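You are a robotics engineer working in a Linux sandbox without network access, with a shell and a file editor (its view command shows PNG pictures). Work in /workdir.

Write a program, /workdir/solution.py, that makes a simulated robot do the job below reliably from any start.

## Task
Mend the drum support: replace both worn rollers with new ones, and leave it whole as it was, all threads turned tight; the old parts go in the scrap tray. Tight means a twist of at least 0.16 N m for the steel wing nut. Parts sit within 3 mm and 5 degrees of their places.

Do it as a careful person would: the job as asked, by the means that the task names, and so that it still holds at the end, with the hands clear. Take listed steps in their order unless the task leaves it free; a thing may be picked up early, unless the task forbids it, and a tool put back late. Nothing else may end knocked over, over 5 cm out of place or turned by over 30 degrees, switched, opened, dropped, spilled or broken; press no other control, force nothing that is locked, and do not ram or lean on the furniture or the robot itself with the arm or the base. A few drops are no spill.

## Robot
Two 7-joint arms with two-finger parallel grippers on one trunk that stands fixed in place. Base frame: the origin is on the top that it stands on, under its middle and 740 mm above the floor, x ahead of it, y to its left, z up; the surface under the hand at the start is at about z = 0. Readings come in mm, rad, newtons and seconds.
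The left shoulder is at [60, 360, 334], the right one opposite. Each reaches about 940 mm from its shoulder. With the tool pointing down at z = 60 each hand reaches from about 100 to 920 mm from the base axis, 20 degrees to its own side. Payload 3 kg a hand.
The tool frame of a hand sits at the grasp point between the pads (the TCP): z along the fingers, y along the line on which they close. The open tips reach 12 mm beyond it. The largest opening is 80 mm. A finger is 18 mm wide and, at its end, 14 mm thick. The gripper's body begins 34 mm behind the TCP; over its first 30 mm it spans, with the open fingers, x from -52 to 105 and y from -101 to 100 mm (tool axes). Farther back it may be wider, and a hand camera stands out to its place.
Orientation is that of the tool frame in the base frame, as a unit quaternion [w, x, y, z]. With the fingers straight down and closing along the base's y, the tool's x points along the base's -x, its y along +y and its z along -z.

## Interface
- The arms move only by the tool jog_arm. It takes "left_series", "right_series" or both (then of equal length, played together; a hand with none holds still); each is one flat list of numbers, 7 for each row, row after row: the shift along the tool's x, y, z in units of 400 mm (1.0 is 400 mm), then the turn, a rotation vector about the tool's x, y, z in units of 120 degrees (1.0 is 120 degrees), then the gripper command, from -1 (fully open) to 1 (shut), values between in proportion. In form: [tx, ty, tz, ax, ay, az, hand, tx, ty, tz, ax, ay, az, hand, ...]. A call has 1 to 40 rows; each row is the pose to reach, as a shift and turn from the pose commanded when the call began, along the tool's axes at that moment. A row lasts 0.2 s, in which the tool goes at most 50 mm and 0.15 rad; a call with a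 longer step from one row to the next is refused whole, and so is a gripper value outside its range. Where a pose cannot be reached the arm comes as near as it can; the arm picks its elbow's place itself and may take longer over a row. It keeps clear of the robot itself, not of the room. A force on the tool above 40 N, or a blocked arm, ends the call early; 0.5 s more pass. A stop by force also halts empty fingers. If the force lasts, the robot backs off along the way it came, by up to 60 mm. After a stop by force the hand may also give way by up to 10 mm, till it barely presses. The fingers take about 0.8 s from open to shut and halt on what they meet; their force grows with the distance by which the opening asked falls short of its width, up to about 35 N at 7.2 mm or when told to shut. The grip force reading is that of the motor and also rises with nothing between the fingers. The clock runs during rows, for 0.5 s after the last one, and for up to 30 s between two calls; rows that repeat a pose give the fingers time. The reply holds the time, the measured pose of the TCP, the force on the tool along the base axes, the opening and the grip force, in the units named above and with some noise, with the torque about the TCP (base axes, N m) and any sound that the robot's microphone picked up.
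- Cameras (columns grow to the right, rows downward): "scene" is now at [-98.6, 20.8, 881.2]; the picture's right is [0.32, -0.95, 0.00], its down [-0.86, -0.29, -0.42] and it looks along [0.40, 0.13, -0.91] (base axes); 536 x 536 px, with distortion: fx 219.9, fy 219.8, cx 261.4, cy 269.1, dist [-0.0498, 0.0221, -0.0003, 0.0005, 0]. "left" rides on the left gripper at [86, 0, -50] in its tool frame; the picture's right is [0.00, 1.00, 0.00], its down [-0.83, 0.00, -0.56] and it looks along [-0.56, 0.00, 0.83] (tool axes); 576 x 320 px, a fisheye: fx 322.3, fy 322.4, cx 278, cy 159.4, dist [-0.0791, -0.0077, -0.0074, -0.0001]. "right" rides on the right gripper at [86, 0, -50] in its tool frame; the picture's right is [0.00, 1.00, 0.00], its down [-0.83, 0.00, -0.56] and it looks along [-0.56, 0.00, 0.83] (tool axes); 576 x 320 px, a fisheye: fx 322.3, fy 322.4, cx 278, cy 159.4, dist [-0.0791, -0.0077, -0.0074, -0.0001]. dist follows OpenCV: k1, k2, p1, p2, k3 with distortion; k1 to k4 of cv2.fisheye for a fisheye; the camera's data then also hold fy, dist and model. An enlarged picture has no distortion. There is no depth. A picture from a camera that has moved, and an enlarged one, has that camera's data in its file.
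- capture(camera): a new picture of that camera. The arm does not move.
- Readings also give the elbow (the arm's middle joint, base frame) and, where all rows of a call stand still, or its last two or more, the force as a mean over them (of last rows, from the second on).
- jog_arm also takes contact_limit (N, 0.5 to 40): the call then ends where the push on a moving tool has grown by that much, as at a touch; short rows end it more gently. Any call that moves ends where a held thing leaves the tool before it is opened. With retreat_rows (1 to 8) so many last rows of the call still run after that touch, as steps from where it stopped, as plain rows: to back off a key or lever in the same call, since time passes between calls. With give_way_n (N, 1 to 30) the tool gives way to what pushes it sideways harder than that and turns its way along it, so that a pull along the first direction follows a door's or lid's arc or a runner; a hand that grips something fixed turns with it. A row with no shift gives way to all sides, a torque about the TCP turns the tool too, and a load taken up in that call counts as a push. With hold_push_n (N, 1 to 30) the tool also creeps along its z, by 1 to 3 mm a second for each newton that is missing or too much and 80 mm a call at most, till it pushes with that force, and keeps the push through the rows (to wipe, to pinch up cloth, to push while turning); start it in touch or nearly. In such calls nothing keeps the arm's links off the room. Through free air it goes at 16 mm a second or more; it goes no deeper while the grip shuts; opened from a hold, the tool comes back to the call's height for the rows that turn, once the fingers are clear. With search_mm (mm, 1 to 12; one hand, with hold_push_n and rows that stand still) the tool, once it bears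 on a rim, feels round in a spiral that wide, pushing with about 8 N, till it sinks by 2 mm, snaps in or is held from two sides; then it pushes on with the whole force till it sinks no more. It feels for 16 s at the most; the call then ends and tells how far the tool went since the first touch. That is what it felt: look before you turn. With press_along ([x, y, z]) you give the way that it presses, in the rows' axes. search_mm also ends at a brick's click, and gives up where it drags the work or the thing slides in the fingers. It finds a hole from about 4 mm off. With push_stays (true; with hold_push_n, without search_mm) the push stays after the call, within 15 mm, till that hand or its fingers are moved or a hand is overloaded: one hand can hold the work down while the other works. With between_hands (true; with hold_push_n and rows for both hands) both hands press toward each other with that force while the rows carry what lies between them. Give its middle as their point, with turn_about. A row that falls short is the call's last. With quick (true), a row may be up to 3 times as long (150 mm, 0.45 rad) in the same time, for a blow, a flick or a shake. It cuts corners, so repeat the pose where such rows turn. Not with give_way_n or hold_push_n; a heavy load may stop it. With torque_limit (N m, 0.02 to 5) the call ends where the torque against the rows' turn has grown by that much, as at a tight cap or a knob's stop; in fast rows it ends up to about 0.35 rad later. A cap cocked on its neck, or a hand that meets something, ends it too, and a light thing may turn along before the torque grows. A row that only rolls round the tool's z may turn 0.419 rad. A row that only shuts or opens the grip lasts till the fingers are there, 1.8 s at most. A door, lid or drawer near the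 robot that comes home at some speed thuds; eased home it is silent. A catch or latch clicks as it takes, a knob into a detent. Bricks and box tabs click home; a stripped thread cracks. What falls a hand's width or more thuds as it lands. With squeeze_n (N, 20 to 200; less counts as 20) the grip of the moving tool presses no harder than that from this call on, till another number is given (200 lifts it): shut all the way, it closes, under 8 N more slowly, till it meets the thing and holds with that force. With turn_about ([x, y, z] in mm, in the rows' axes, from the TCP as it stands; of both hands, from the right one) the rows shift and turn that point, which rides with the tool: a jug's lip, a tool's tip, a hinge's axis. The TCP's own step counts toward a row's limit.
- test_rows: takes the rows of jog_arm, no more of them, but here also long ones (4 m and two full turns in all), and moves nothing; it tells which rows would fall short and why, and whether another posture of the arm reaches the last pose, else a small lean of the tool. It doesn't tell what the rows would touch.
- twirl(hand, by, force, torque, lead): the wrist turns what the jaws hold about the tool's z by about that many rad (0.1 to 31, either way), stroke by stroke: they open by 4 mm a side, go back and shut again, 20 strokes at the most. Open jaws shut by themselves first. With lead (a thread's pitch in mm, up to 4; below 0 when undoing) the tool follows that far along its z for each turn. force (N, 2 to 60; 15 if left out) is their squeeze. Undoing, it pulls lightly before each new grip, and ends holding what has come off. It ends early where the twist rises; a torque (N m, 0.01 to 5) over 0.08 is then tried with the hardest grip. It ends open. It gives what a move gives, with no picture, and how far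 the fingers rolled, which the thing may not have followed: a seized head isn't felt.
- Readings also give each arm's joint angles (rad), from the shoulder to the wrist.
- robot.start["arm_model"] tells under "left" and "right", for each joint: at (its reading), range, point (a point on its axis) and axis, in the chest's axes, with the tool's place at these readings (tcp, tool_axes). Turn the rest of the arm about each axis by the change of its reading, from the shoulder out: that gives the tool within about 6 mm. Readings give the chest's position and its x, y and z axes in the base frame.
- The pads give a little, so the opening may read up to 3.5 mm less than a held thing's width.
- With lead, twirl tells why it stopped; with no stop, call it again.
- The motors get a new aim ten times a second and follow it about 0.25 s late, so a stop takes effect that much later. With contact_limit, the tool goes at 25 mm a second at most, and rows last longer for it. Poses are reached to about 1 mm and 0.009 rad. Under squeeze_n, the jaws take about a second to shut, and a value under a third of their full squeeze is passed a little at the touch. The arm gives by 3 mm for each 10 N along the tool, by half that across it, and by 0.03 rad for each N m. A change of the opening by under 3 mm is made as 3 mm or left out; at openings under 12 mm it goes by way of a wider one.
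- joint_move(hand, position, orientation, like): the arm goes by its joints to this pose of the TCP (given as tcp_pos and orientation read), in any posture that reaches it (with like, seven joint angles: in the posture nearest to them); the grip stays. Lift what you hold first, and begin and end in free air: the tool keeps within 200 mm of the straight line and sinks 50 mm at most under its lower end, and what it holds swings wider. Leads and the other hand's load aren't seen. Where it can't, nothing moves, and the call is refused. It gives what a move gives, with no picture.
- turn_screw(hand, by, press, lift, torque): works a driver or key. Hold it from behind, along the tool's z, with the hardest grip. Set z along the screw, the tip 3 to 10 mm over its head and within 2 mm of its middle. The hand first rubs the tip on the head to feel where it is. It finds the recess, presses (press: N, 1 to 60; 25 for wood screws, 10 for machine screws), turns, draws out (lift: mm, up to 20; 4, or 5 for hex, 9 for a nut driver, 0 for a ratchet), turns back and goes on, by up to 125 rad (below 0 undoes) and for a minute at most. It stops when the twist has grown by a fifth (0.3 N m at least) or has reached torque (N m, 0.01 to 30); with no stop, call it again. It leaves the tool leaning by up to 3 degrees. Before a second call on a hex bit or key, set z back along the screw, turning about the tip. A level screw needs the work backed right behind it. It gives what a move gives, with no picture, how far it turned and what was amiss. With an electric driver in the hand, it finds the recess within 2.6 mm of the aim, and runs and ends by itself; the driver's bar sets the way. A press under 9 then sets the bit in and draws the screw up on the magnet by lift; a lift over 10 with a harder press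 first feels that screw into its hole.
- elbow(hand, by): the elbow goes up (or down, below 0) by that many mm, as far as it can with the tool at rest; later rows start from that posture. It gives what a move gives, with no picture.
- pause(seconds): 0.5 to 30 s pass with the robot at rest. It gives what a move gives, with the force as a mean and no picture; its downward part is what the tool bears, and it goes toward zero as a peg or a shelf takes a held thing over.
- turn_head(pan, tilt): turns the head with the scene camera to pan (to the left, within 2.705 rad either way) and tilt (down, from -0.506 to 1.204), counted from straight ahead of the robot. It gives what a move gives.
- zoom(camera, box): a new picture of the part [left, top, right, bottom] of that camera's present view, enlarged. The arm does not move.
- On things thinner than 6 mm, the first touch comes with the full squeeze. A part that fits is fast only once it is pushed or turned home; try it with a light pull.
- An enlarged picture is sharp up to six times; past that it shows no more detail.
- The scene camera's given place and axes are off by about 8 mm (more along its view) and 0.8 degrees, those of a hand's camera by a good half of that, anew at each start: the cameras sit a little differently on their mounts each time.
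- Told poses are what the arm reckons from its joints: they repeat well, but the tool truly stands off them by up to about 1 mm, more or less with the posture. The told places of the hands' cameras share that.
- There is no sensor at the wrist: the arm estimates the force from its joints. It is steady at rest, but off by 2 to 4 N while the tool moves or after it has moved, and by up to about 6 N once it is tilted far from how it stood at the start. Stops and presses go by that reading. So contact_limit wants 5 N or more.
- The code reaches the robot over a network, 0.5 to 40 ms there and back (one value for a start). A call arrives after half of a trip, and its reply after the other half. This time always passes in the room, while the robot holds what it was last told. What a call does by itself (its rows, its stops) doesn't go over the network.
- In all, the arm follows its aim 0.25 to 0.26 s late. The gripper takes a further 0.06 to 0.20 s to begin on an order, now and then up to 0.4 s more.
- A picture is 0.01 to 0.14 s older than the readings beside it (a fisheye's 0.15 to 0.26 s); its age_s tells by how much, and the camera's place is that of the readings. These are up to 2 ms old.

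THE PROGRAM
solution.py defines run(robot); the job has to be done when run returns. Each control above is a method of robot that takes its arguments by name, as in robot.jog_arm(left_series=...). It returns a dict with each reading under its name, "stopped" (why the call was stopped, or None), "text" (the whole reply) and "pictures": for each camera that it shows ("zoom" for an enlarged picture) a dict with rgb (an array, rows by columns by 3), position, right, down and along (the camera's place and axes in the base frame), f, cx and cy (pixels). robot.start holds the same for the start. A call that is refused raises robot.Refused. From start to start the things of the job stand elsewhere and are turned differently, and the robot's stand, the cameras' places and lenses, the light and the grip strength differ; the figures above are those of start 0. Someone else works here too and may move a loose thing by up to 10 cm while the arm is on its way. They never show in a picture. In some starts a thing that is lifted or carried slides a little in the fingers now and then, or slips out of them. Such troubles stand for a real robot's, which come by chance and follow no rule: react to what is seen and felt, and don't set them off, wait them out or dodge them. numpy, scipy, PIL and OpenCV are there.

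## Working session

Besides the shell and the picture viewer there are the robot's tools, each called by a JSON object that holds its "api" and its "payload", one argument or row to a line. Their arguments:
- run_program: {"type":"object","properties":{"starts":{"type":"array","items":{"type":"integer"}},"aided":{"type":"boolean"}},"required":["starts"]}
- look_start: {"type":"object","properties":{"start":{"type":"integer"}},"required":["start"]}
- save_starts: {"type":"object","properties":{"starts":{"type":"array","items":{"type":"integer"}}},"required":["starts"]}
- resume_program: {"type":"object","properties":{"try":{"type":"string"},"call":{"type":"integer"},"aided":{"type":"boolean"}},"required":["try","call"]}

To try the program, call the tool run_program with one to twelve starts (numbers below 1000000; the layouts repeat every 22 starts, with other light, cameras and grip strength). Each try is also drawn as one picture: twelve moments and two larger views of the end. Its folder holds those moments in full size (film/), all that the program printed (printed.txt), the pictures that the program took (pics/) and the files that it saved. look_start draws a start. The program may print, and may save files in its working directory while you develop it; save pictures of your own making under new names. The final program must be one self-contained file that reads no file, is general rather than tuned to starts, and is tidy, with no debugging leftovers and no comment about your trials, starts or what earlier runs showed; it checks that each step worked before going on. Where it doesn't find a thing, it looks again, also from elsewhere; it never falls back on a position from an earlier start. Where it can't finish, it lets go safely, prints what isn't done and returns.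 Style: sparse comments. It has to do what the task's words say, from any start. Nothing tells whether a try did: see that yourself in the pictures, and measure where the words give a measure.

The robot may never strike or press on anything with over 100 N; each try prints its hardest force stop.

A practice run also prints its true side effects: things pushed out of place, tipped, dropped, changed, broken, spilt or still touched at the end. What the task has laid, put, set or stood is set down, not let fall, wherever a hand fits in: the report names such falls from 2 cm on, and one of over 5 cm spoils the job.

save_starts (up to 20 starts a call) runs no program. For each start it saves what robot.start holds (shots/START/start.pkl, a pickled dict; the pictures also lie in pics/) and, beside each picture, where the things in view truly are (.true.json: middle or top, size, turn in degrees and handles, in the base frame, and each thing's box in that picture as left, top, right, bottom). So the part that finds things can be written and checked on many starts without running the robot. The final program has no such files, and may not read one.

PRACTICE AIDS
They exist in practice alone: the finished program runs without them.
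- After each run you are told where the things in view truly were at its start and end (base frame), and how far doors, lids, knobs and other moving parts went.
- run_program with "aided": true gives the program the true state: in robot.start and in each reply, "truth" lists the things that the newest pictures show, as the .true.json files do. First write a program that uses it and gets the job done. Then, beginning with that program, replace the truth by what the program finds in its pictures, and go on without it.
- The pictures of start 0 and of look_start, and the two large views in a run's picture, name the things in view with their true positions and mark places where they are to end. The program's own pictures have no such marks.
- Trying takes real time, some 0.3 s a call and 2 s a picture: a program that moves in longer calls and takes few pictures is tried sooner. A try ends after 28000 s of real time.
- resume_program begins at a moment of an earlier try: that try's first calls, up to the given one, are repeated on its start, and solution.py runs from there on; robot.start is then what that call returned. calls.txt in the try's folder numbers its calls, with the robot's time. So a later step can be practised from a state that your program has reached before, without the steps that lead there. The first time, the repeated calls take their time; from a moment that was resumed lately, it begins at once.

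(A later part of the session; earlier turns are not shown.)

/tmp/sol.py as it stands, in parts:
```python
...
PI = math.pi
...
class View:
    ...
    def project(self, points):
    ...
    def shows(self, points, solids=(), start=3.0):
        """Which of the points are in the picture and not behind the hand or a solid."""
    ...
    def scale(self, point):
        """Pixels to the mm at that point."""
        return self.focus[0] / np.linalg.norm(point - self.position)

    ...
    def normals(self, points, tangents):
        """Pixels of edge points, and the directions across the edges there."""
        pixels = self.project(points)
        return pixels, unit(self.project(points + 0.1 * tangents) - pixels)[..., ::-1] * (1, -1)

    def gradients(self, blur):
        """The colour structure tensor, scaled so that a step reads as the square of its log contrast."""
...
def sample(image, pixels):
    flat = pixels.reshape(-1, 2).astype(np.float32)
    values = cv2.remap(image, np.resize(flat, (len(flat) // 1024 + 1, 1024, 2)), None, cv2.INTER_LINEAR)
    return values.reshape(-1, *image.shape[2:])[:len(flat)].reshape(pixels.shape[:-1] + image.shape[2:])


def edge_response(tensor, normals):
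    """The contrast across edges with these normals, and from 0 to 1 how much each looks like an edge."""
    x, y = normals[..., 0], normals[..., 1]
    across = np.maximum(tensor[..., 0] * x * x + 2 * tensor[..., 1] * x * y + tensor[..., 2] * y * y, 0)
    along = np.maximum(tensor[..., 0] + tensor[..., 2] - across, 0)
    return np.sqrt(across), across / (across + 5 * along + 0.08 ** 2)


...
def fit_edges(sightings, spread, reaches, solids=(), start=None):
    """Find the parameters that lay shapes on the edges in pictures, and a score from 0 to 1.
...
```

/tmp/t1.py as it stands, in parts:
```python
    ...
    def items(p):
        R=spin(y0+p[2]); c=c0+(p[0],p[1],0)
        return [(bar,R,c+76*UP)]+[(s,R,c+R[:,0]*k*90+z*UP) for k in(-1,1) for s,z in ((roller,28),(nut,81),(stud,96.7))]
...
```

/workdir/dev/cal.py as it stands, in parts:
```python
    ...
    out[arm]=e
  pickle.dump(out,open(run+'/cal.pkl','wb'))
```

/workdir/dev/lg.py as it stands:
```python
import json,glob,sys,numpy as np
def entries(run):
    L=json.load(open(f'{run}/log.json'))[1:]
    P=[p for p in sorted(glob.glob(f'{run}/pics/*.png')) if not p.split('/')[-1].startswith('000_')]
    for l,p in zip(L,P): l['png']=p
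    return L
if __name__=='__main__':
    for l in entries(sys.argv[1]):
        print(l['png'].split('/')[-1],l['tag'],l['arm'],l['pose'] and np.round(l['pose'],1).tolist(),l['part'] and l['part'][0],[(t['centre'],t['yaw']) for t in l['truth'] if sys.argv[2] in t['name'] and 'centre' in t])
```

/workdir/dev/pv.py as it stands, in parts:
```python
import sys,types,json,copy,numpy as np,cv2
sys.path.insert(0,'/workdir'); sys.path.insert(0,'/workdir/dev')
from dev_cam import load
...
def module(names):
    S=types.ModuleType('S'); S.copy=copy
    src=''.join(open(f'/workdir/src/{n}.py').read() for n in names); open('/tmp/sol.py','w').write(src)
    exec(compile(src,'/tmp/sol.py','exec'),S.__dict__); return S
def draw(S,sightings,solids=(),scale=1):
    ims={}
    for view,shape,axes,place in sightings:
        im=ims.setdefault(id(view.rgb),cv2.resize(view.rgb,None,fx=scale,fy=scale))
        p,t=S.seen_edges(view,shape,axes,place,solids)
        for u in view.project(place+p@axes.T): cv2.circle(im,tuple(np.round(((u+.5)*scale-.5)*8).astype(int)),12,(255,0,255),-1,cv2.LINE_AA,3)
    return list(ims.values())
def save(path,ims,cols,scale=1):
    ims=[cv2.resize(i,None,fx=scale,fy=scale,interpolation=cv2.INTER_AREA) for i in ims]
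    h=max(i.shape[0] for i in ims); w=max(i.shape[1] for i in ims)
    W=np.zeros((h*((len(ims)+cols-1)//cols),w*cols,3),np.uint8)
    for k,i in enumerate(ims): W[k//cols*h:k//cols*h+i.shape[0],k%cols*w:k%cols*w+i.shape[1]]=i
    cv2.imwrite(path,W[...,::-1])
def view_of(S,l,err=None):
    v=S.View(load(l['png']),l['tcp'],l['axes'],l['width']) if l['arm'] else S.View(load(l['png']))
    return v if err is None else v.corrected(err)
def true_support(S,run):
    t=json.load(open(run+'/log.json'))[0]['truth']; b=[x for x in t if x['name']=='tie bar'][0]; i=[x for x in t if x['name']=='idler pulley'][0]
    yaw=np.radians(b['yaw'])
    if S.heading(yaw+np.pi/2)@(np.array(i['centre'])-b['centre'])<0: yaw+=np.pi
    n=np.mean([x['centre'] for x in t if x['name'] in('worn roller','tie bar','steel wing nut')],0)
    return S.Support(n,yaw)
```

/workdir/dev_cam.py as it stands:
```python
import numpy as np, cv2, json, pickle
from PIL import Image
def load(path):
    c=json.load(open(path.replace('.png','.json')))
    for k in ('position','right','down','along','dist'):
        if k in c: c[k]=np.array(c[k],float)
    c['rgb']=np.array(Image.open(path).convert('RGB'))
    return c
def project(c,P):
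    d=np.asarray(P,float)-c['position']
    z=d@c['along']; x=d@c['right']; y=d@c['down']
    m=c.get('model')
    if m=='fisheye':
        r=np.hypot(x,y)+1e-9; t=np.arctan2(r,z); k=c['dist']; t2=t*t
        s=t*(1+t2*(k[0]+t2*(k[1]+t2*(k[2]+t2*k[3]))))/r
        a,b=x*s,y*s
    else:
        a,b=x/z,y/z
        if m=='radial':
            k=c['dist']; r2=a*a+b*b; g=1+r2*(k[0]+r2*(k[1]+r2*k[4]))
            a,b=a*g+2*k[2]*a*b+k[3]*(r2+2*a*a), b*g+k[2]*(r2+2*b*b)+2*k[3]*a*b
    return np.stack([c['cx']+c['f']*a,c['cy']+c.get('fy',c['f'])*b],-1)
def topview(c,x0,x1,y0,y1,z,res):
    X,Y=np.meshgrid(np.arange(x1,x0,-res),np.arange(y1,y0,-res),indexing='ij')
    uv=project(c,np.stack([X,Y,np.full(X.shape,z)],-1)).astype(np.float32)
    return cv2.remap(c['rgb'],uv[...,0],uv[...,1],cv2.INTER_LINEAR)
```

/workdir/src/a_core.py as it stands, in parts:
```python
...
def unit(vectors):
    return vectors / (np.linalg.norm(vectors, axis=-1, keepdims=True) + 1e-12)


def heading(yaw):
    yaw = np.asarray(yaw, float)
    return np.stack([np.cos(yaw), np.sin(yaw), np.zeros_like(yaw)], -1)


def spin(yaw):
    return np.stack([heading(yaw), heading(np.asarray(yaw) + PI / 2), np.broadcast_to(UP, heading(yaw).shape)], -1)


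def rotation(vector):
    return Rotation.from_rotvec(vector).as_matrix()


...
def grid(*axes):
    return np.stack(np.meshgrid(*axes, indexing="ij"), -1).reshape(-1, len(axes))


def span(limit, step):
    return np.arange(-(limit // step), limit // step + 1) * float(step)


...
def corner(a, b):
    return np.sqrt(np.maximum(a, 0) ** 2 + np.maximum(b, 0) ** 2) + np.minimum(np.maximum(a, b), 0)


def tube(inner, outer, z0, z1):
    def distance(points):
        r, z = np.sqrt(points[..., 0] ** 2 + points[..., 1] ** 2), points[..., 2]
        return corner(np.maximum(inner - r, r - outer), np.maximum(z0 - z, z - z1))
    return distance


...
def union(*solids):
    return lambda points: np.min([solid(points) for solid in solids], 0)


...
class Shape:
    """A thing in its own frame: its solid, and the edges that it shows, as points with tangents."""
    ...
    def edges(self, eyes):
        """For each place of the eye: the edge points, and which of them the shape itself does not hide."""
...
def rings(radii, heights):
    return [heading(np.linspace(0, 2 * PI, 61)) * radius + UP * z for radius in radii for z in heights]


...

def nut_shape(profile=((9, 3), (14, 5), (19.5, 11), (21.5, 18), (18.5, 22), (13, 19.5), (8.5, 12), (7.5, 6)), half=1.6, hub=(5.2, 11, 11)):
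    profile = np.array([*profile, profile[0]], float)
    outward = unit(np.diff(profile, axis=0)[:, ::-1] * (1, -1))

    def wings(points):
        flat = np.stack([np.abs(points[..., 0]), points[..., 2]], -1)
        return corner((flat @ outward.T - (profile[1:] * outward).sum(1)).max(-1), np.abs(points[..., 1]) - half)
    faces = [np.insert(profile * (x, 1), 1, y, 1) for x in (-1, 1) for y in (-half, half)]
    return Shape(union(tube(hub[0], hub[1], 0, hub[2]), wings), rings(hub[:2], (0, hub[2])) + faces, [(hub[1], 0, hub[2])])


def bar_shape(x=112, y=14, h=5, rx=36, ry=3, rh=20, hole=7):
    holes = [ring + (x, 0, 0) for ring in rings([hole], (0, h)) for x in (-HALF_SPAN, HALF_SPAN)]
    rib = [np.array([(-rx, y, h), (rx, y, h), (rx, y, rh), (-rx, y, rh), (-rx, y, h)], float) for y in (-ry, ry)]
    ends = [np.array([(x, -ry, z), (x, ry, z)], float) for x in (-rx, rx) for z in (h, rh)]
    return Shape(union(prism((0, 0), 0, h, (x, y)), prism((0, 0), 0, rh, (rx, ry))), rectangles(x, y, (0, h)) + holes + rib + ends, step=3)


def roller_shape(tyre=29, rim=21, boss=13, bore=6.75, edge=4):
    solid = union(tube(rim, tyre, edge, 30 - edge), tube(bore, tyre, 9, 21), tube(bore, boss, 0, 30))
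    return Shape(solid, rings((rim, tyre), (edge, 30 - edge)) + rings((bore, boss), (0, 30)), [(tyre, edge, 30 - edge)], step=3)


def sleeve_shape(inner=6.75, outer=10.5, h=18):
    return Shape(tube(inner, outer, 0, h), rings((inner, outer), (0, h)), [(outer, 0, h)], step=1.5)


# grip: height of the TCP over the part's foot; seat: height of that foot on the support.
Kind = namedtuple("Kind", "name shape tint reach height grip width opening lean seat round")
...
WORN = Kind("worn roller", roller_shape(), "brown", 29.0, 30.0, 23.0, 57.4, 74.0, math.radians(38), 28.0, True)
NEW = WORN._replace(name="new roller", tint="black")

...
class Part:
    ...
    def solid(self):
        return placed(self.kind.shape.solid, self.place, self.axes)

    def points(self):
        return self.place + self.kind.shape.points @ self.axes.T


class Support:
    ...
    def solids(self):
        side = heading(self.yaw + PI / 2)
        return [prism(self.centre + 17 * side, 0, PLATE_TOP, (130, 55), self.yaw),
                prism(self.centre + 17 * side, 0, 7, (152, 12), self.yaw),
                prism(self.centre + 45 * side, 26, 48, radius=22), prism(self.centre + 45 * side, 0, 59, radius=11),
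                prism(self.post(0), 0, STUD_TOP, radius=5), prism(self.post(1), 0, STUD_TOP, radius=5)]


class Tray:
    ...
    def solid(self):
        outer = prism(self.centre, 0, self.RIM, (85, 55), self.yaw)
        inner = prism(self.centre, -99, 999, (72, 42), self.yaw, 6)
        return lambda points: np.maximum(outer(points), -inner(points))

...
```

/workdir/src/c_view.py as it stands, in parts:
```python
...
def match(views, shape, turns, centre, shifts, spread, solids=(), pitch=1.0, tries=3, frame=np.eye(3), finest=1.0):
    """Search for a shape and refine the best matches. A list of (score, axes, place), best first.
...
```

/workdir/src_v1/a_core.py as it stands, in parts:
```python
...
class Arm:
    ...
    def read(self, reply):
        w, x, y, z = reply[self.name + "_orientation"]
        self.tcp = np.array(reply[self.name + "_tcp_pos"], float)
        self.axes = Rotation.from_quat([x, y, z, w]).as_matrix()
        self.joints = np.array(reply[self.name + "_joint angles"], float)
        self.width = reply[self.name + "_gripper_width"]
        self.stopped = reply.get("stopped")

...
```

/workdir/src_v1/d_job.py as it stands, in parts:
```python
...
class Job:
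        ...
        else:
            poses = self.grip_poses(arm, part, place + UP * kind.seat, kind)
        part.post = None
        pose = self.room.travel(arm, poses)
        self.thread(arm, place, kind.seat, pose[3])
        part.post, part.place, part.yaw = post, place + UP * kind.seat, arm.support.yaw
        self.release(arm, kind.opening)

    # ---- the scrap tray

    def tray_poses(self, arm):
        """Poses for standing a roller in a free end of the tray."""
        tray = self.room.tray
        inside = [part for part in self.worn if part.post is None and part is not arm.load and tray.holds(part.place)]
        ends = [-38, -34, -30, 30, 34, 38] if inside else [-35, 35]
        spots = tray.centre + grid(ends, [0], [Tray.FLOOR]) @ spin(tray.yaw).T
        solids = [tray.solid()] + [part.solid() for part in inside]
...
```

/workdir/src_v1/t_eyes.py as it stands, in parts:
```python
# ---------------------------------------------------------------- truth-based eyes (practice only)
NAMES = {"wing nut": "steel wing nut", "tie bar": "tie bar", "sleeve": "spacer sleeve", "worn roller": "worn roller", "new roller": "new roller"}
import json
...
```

```bash
cd /workdir && cat >> src/c_view.py <<'EOF'


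def any_turns(kind):
    """Turns that cover every way in which a small part can lie."""
    count = 130
    z = 1 - (np.arange(count) + 0.5) / count * (1 if kind.round else 2)
    angles = np.column_stack([np.arange(count) * 2.39996, np.arccos(z), np.zeros(count)])
    turns = Rotation.from_euler("ZYZ", angles).as_matrix()
    return turns if kind.round else (turns[:, None] @ spin(np.arange(9) * PI / 9)).reshape(-1, 3, 3)
EOF
cat > dev/near.py <<'EOF'
import sys,glob,pickle,time; sys.path.insert(0,'/workdir/dev')
from pv import *
S=module(['a_core','c_view']); np.set_printoptions(suppress=True,linewidth=200)
K={k.name:k for k in (S.NUT,S.BAR,S.SLEEVE,S.WORN,S.NEW)}
NAMES = {"wing nut": "steel wing nut", "tie bar": "tie bar", "sleeve": "spacer sleeve", "worn roller": "worn roller", "new roller": "new roller"}
def known(run,truth,skip):
    sup=true_support(S,run); sol=sup.solids()
    for t in truth.values():
        if t is skip: continue
        if t['name']=='scrap tray': sol.append(S.Tray(t['centre'],np.radians(t['yaw'])).solid())
        for n,m in NAMES.items():
            if t['name']==m: sol.append(S.Part(K[n],np.array(t['centre'])-K[n].shape.middle,np.radians(t['yaw'])).solid())
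    return sol
if __name__=='__main__':
  rng=np.random.default_rng(0); out=[]; ims=[]
  for run in sys.argv[2:]:
    L=entries(run); cal=pickle.load(open(run+'/cal.pkl','rb')); groups={}
    for l in L:
        if l['tag']=='near' and l['part'][0]!='tie bar': groups.setdefault(str(l['part']),[]).append(l)
    for G in groups.values():
        k=K[G[0]['part'][0]]; c=np.array(G[0]['part'][1])+(0,0,10)
        truth={(t['name'],*t['centre']):t for l in G for t in l['truth'] if 'centre' in t}
        t=min([t for t in truth.values() if t['name']==NAMES[k.name]],key=lambda t:np.linalg.norm(t['centre']-c),default=None)
        if t is None: continue
        sol=known(run,truth,t); views=[view_of(S,l,cal[l['arm']]) for l in G]; t0=time.time()
        p=1.5 if k.reach>25 else 1.0
        r=S.match(views,k.shape,S.any_turns(k),c+rng.uniform(-5,5,3),S.grid(*[S.span(8,2)]*3),[5,5,5,.3,.3,.3],sol,pitch=p,tries=5)
        sc,R,pl=r[0]
        print(run[5:],k.name,len(G),'tilt',t['tilt'],round(np.degrees(np.arccos(R[2,2]))),(pl+R@k.shape.middle-t['centre']).round(1),[round(x[0],2) for x in r],round(time.time()-t0,1))
        out.append((run,k.name,G,R,pl,sc,truth,t))
  pickle.dump(out,open(sys.argv[1],'wb'))
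EOF
export OMP_NUM_THREADS=1 OPENBLAS_NUM_THREADS=1; (python dev/near.py /tmp/n1.pkl runs/020_start{3,6} > /tmp/o1 & python dev/near.py /tmp/n2.pkl runs/020_start{7,21} > /tmp/o2; wait); cat /tmp/o1 /tmp/o2
```

```text
020_start3 wing nut 3 tilt 90 90 [0.9 0.5 0.7] [0.39, 0.37, 0.28, 0.24, 0.24] 4.1
020_start3 wing nut 3 tilt 0 1 [ 1.3  0.  -0.8] [0.5, 0.49, 0.48, 0.4, 0.25] 3.4
020_start3 sleeve 3 tilt 0 0 [ 1.9 -0.2  0.3] [0.73, 0.73, 0.73, 0.73, 0.72] 0.6
020_start3 sleeve 3 tilt 90 91 [ 1.1 -0.7 -0. ] [0.72, 0.72, 0.32, 0.28, 0.28] 0.6
020_start6 wing nut 3 tilt 90 91 [-0.9  1.9  0.2] [0.44, 0.31, 0.29, 0.28, 0.25] 3.7
020_start6 wing nut 3 tilt 0 1 [ 0.5  0.5 -1.2] [0.46, 0.45, 0.45, 0.23, 0.18] 2.9
020_start6 sleeve 3 tilt 90 90 [1.7 0.9 0.9] [0.67, 0.66, 0.66, 0.64, 0.29] 0.7
020_start6 sleeve 3 tilt 90 90 [ 0.9  0.5 -0. ] [0.64, 0.64, 0.38, 0.26, 0.26] 0.6
020_start6 worn roller 3 tilt 90 88 [0.5 1.4 0.3] [0.44, 0.41, 0.38, 0.28, 0.21] 1.0
020_start6 worn roller 3 tilt 0 0 [ 0.9  0.7 -0.4] [0.57, 0.56, 0.56, 0.27, 0.25] 1.0
020_start6 new roller 3 tilt 0 0 [ 0.7  1.6 -0.8] [0.62, 0.62, 0.62, 0.62, 0.62] 1.1
020_start7 wing nut 3 tilt 0 1 [ 0.9  0.6 -0.9] [0.58, 0.58, 0.47, 0.45, 0.42] 3.8
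020_start7 wing nut 3 tilt 90 90 [1.9 0.1 0.9] [0.4, 0.34, 0.31, 0.3, 0.26] 3.5
020_start7 sleeve 3 tilt 90 90 [0.8 0.2 0.3] [0.72, 0.71, 0.32, 0.29, 0.29] 0.6
020_start7 sleeve 3 tilt 0 0 [1.  0.2 0.5] [0.78, 0.78, 0.78, 0.78, 0.77] 0.6
020_start7 worn roller 3 tilt 90 88 [0.6 0.1 0.1] [0.43, 0.42, 0.3, 0.27, 0.23] 1.1
020_start7 worn roller 3 tilt 0 0 [ 1.1  0.4 -0.1] [0.59, 0.59, 0.58, 0.58, 0.26] 1.0
020_start7 new roller 3 tilt 0 0 [ 1.   0.2 -0.1] [0.63, 0.63, 0.63, 0.63, 0.29] 1.1
020_start21 wing nut 3 tilt 0 0 [ 0.3 -0.2 -0.6] [0.52, 0.51, 0.51, 0.26, 0.26] 3.0
020_start21 wing nut 3 tilt 127 127 [0.6 1.  0.8] [0.48, 0.32, 0.29, 0.28, 0.24] 3.5
020_start21 sleeve 3 tilt 180 0 [-0.   0.6  0.2] [0.7, 0.7, 0.7, 0.7, 0.32] 0.7
020_start21 worn roller 3 tilt 155 25 [ 0.9  0.4 -0.5] [0.59, 0.59, 0.59, 0.57, 0.25] 1.1
020_start21 worn roller 3 tilt 0 0 [ 1.   0.1 -0.3] [0.6, 0.59, 0.59, 0.59, 0.59] 1.0
020_start21 new roller 3 tilt 180 3 [4.2 0.4 4.8] [0.19, 0.14, 0.13, 0.09, 0.08] 1.0
020_start21 new roller 3 tilt 0 0 [ 0.1 -0.2 -0.5] [0.6, 0.6, 0.6, 0.6, 0.6] 1.0
```

```bash
cd /workdir && cat > dev/shapefit.py <<'EOF'
import sys; sys.path.insert(0,'/workdir/dev')
from near import *
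D=pickle.load(open('/tmp/n1.pkl','rb'))+pickle.load(open('/tmp/n2.pkl','rb'))
which=sys.argv[1]
if which=='nut':
    names=['wing nut']; p=np.array([9,3,14,5,19.5,11,21.5,18,18.5,22,13,19.5,8.5,12,7.5,6, 1.6,5.2,11,11]); make=lambda p:S.nut_shape(p[:16].reshape(-1,2),p[16],p[17:])
elif which=='sleeve': names=['sleeve']; p=np.array([6.75,10.5,18]); make=lambda p:S.sleeve_shape(*p)
else: names=[which]; p=np.array([29,21,13,6.75,4]); make=lambda p:S.roller_shape(*p)
items=[]
for run,name,G,R,pl,sc,truth,t in D:
    if name in names and sc>.35:
        cal=pickle.load(open(run+'/cal.pkl','rb')); sol=known(run,truth,t)
        for l in G: items.append([view_of(S,l,cal[l['arm']]),R,pl,sol,pl])
def refit(shape,reach):
    tot=[]
    for it in items:
        v,R,pl,sol,pl0=it
        f=lambda c:[(v,shape,S.rotation(c[3:])@R,pl0+c[:3])]
        c,sc=S.fit_edges(f,[.3,.3,.3,.02,.02,.02],reach,sol); it[1],it[2]=f(c)[0][2:]; tot.append(sc)
    return np.mean(tot)
def value(shape,blur):
    s=0
    for v,R,pl,sol,_ in items:
        P,seen=shape.edges((v.position-pl)[None]@R); P=P[0][seen[0]]; T=shape.tangents[seen[0]]
        px,n=v.normals(pl+P@R.T,T@R.T); size,sure=S.edge_response(S.sample(v.gradients(blur*v.scale(pl)),px),n)
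        s+=(np.sqrt(size)*sure).mean()
    return s/len(items)
for d,blur in ((1,.5),(1,.4),(.5,.3),(.5,.25),(.25,.2),(.15,.15),(.1,.15)):
    sc=refit(make(p),(2,1.5,1)); best=value(make(p),blur)
    for i in range(len(p)):
        for sg in (1,-1):
            while True:
                q=p.copy(); q[i]+=sg*d*(1 if i<16 and which=='nut' else .5); v=value(make(q),blur)
                if v>best: p,best=q,v
                else: break
    print(which,round(sc,3),round(best,3),p.round(2).tolist())
sh=make(p); save(f'/tmp/{which[:3]}.png',[draw(S,[(v,sh,R,pl)],sol)[0][100:476,100:476] for v,R,pl,sol,_ in items[-12:]],4)
EOF
export OMP_NUM_THREADS=1 OPENBLAS_NUM_THREADS=1; (python dev/shapefit.py nut > /tmp/o1 & (python dev/shapefit.py sleeve; python dev/shapefit.py "worn roller"; python dev/shapefit.py "new roller") > /tmp/o2; wait); cat /tmp/o1; grep -v xx /tmp/o2 | awk 'NR%7==0'
```

```text
nut 0.437 0.395 [9.0, 4.0, 14.0, 5.0, 20.5, 12.0, 21.5, 19.0, 18.5, 22.0, 13.0, 20.5, 9.5, 12.0, 7.5, 6.0, 2.1, 5.2, 11.0, 11.0]
nut 0.489 0.394 [9.0, 3.0, 14.0, 6.0, 20.5, 12.0, 21.5, 19.0, 18.5, 22.0, 13.0, 21.5, 9.5, 12.0, 7.5, 6.0, 2.1, 5.2, 11.0, 11.0]
nut 0.501 0.396 [9.0, 3.5, 14.0, 6.0, 20.5, 12.0, 21.5, 19.0, 18.5, 22.5, 13.0, 21.5, 9.5, 11.5, 7.5, 5.5, 1.85, 5.2, 11.0, 11.0]
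nut 0.521 0.396 [9.0, 3.5, 14.5, 6.0, 20.5, 11.5, 21.5, 19.0, 18.5, 22.5, 13.0, 21.5, 9.5, 11.5, 7.5, 5.0, 1.85, 5.2, 11.0, 11.0]
nut 0.527 0.393 [9.0, 3.5, 14.5, 6.0, 20.5, 11.75, 21.5, 19.0, 18.25, 22.5, 13.0, 21.75, 9.5, 11.5, 7.5, 5.0, 1.85, 5.32, 11.0, 10.88]
nut 0.537 0.393 [9.0, 3.5, 14.65, 6.0, 20.5, 11.6, 21.5, 19.45, 18.4, 22.5, 13.15, 21.75, 9.5, 11.65, 7.35, 5.0, 1.92, 5.32, 11.0, 10.8]
nut 0.544 0.399 [9.0, 3.6, 14.65, 6.0, 20.5, 11.6, 21.4, 19.55, 18.5, 22.5, 13.25, 21.75, 9.6, 11.85, 7.25, 5.0, 1.92, 5.28, 11.0, 10.75]
sleeve 0.7 0.569 [6.62, 10.5, 18.0]
worn roller 0.677 0.492 [29.08, 21.42, 13.05, 6.62, 4.95]
new roller 0.772 0.672 [29.08, 21.48, 13.08, 6.7, 4.88]
```

View /tmp/nut.png

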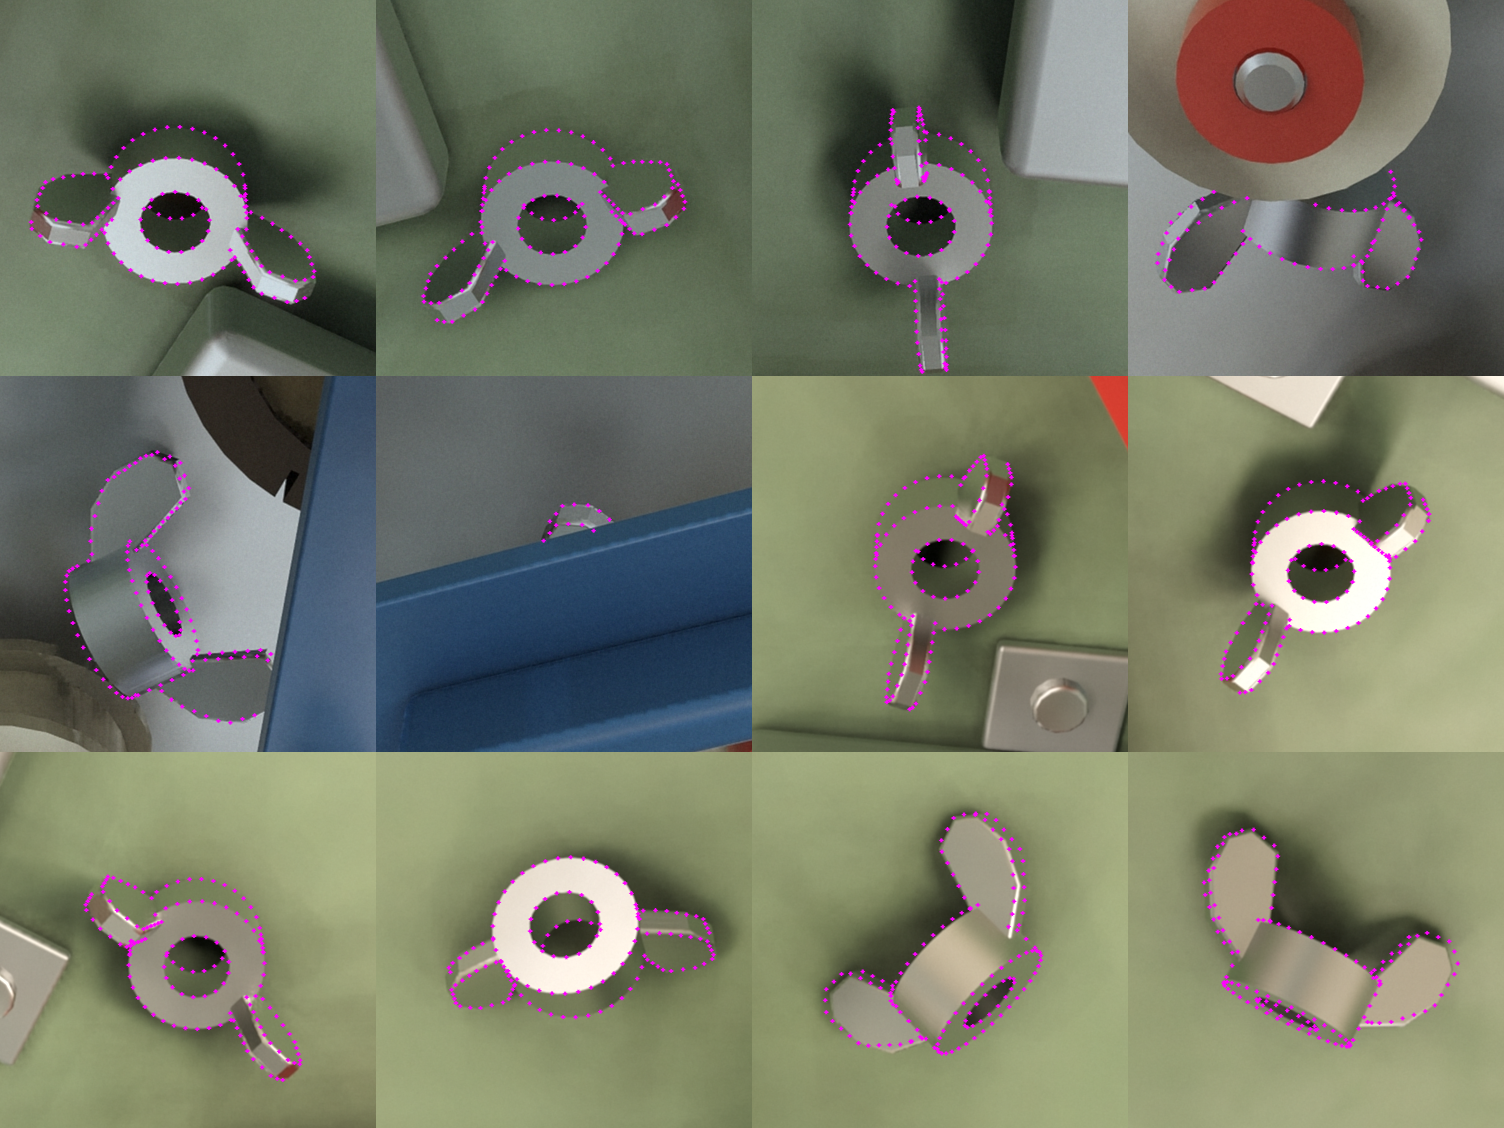

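```bash
cd /workdir && sed -i 's/p=np.array(\[9,3,14,5,19.5,11,21.5,18,18.5,22,13,19.5,8.5,12,7.5,6, 1.6,5.2,11,11\])/p=np.array([9.0,3.0,14.65,5.3,20.5,11,21.4,18.8,18.5,21.8,13.25,21.1,9.6,11.2,7.25,4.4,1.92,5.28,11.0,10.0])/; s/for d,blur in ((1,.5),(1,.4),(.5,.3),/for d,blur in ((.5,.3),/' dev/shapefit.py && python dev/shapefit.py nut | tail -3
cat > dev/col2.py <<'EOF'
import sys; sys.path.insert(0,'/workdir/dev')
from near import *
def chroma(rgb):
    L=np.log(cv2.GaussianBlur(rgb,(0,0),1).astype(np.float32)+4); return np.dstack([L[...,0]-L[...,1],L[...,2]-L[...,1],L[...,1]])
R={}
ring=lambda r,z:S.heading(np.arange(12)*np.pi/6)*r+S.UP*z
SW={'new roller':{'black':ring(25,25),'cream':ring(10,30)},'worn roller':{'brown':ring(25,25),'tan':ring(10,30)},'spacer sleeve':{'brasstop':ring(8.6,18),'brassside':ring(10.4,9)},
 'tie bar':{'blue':S.grid([-60,-45,45,60],[-8,8],[5])},'scrap tray':{'red':S.grid([-40,0,40],[-20,20],[4])},'idler pulley':{'clip':ring(7,33),'idler':ring(17,23)},'steel wing nut':{'steel':ring(8,10)}}
for run in sorted(glob.glob('runs/019_*')+glob.glob('runs/020_*')):
    cal=pickle.load(open(run+'/cal.pkl','rb')); sup=true_support(S,run)
    for l in entries(run):
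        if l['tag'] not in('spot','tray','wide','parked','mid'): continue
        v=view_of(S,l,cal.get(l['arm'])); C=chroma(v.rgb); g=(C[...,0]<-.02)&(C[...,1]<-.1)&(C[...,0]>-.4)&(C[...,2]>3.5)
        ref=np.median(C[g],0); R.setdefault('ref',[]).append(ref)
        if not l['arm']: continue
        R.setdefault('table',[]).extend(C[g][::3000]-ref)
        P=sup.centre+S.grid([-40,0,40],[-25],[18])@S.spin(sup.yaw).T
        P=P[v.shows(P)]
        if len(P): R.setdefault('plate',[]).extend(S.sample(C,v.project(P))-ref)
        for t in l['truth']:
            if t['name'] in SW and t.get('tilt',0)<3 and np.linalg.norm(t['centre']-v.position)<300 and (t['centre'][2]<20 or 'idler' in t['name']):
                for n,P in SW[t['name']].items():
                    P=t['centre']-S.UP*t['size'][2]/2+P@S.spin(np.radians(t['yaw'])).T
                    if n=='brassside': P=P[S.unit(P-t['centre'])@S.unit(v.position-t['centre'])>.2]
                    P=P[v.shows(P)] if len(P) else P
                    if len(P): R.setdefault(n,[]).extend(S.sample(C,v.project(P))-ref)
for n,x in R.items(): x=np.array(x); print(f'{n:10}',len(x),*[np.percentile(x[:,i],[3,20,50,80,97]).round(2) for i in range(3)])
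EOF
python dev/col2.py
```

```text
nut 0.562 0.427 [9.0, 3.25, 14.65, 5.3, 20.5, 11.0, 21.4, 18.8, 18.5, 22.05, 13.25, 21.1, 9.6, 11.2, 7.25, 4.4, 1.92, 5.28, 11.0, 10.25]
nut 0.564 0.423 [9.0, 3.25, 14.8, 5.45, 20.5, 11.0, 21.4, 18.95, 18.35, 22.05, 13.25, 21.1, 9.6, 11.2, 7.25, 4.4, 1.92, 5.28, 11.0, 10.32]
nut 0.564 0.421 [9.0, 3.25, 14.8, 5.55, 20.5, 11.0, 21.4, 18.95, 18.45, 22.05, 13.15, 21.1, 9.6, 11.1, 7.25, 4.4, 1.92, 5.28, 11.05, 10.32]
ref        182 [-0.16 -0.14 -0.11 -0.06 -0.05] [-0.32 -0.28 -0.23 -0.2  -0.17] [4.68 4.8  4.89 5.   5.17]
table      6247 [-0.04 -0.02  0.    0.02  0.04] [-0.05 -0.02  0.    0.03  0.08] [-0.79 -0.15  0.    0.11  0.28]
brown      395 [0.25 0.27 0.3  0.31 0.34] [-0.06 -0.03 -0.    0.02  0.03] [-0.82 -0.56 -0.43 -0.32 -0.24]
tan        407 [0.18 0.22 0.24 0.27 0.29] [-0.18 -0.15 -0.13 -0.11 -0.05] [-0.28 -0.02  0.07  0.15  0.18]
brasstop   424 [0.1  0.21 0.29 0.33 0.39] [-0.79 -0.72 -0.64 -0.42  0.12] [-0.57 -0.38 -0.26 -0.09  0.41]
steel      628 [0.05 0.07 0.09 0.12 0.14] [0.11 0.14 0.17 0.21 0.25] [-0.48 -0.27 -0.09  0.25  0.6 ]
red        164 [0.26 0.75 1.   1.28 1.33] [-0.15  0.03  0.08  0.12  0.14] [-1.43 -0.99 -0.7  -0.41 -0.29]
plate      334 [-0.2   0.08  0.1   0.12  0.19] [0.03 0.16 0.2  0.23 0.49] [-0.88 -0.35  0.01  0.36  0.56]
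brassside  153 [0.08 0.15 0.21 0.24 0.27] [-1.17 -1.01 -0.72 -0.47 -0.21] [-0.96 -0.78 -0.63 -0.49 -0.36]
black      522 [0.1  0.12 0.14 0.16 0.17] [0.11 0.16 0.18 0.21 0.24] [-1.37 -1.2  -1.1  -1.   -0.82]
cream      532 [0.12 0.13 0.14 0.15 0.17] [0.08 0.1  0.11 0.12 0.14] [0.29 0.36 0.4  0.45 0.49]
blue       162 [-0.28 -0.24 -0.19 -0.1  -0.02] [0.33 0.4  0.48 0.54 0.58] [-0.76 -0.49 -0.28 -0.11  0.02]
idler      615 [0.11 0.14 0.16 0.19 0.56] [0.03 0.06 0.09 0.11 0.29] [-1.02  0.05  0.24  0.34  0.42]
clip       600 [0.27 0.62 0.9  1.09 1.2 ] [0.01 0.04 0.07 0.11 0.18] [-1.53 -0.8  -0.62 -0.27  0.12]
```

```bash
cd /workdir && python - <<'EOF'
p='src/a_core.py'; s=open(p).read()
a=s.index('def nut_shape'); b=s.index('def bar_shape')
s=s[:a]+'''def nut_shape():
    profile = np.array([(9, 3.2), (14.8, 5.5), (20.5, 11), (21.4, 19), (18.4, 22), (13.2, 21.1), (9.6, 11.1), (7.3, 4.4), (9, 3.2)])
    outward = unit(np.diff(profile, axis=0)[:, ::-1] * (1, -1))

    def wings(points):
        flat = np.stack([np.abs(points[..., 0]), points[..., 2]], -1)
        return corner((flat @ outward.T - (profile[1:] * outward).sum(1)).max(-1), np.abs(points[..., 1]) - 1.9)
    faces = [np.insert(profile * (x, 1), 1, y, 1) for x in (-1, 1) for y in (-1.9, 1.9)]
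    return Shape(union(tube(5.3, 11, 0, 10.3), wings), rings((5.3, 11), (0, 10.3)) + faces, [(11, 0, 10.3)])


'''+s[b:]
a=s.index('def roller_shape'); b=s.index('# grip: height')
s=s[:a]+'''def roller_shape():
    solid = union(tube(21.4, 29, 5, 25), tube(6.7, 29, 9, 21), tube(6.7, 13, 0, 30))
    return Shape(solid, rings((21.4, 29), (5, 25)) + rings((6.7, 13), (0, 30)), [(29, 5, 25)], step=3)


def sleeve_shape():
    return Shape(tube(6.6, 10.5, 0, 18), rings((6.6, 10.5), (0, 18)), [(10.5, 0, 18)], step=1.5)


'''+s[b:]
open(p,'w').write(s)
EOF
cat > /tmp/t2.py <<'EOF'
import sys; sys.path.insert(0,'/workdir/dev')
from near import *
ims=[]
for run in ('runs/019_start1','runs/019_start12'):
  cal=pickle.load(open(run+'/cal.pkl','rb')); n=0
  for l in entries(run):
    if l['tag']=='tray':
        v=view_of(S,l,cal[l['arm']]); t=[t for t in l['truth'] if 'scrap' in t['name']][-1]; c=np.array(t.get('centre',t.get('top')))*(1,1,0); R=S.spin(np.radians(t['yaw']))
        z=35 if n==0 else 4; n+=1
        P=c+S.grid(S.span(100,.3),S.span(70,.3),[z]).reshape(667,467,3).swapaxes(0,1)@R.T
        im=cv2.remap(v.rgb,v.project(P).astype(np.float32),None,cv2.INTER_LINEAR)
        for x in range(-90,91,10): cv2.line(im,(int(333+x/.3),0),(int(333+x/.3),466),(255,255,255) if x%50==0 else (90,90,90),1)
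        for y in range(-60,61,10): cv2.line(im,(0,int(233+y/.3)),(666,int(233+y/.3)),(255,255,255) if y%50==0 else (90,90,90),1)
        ims+=[v.rgb,im]
save('/tmp/a.png',ims[:6],2)
EOF
python /tmp/t2.py
```

```text
(no output)
```

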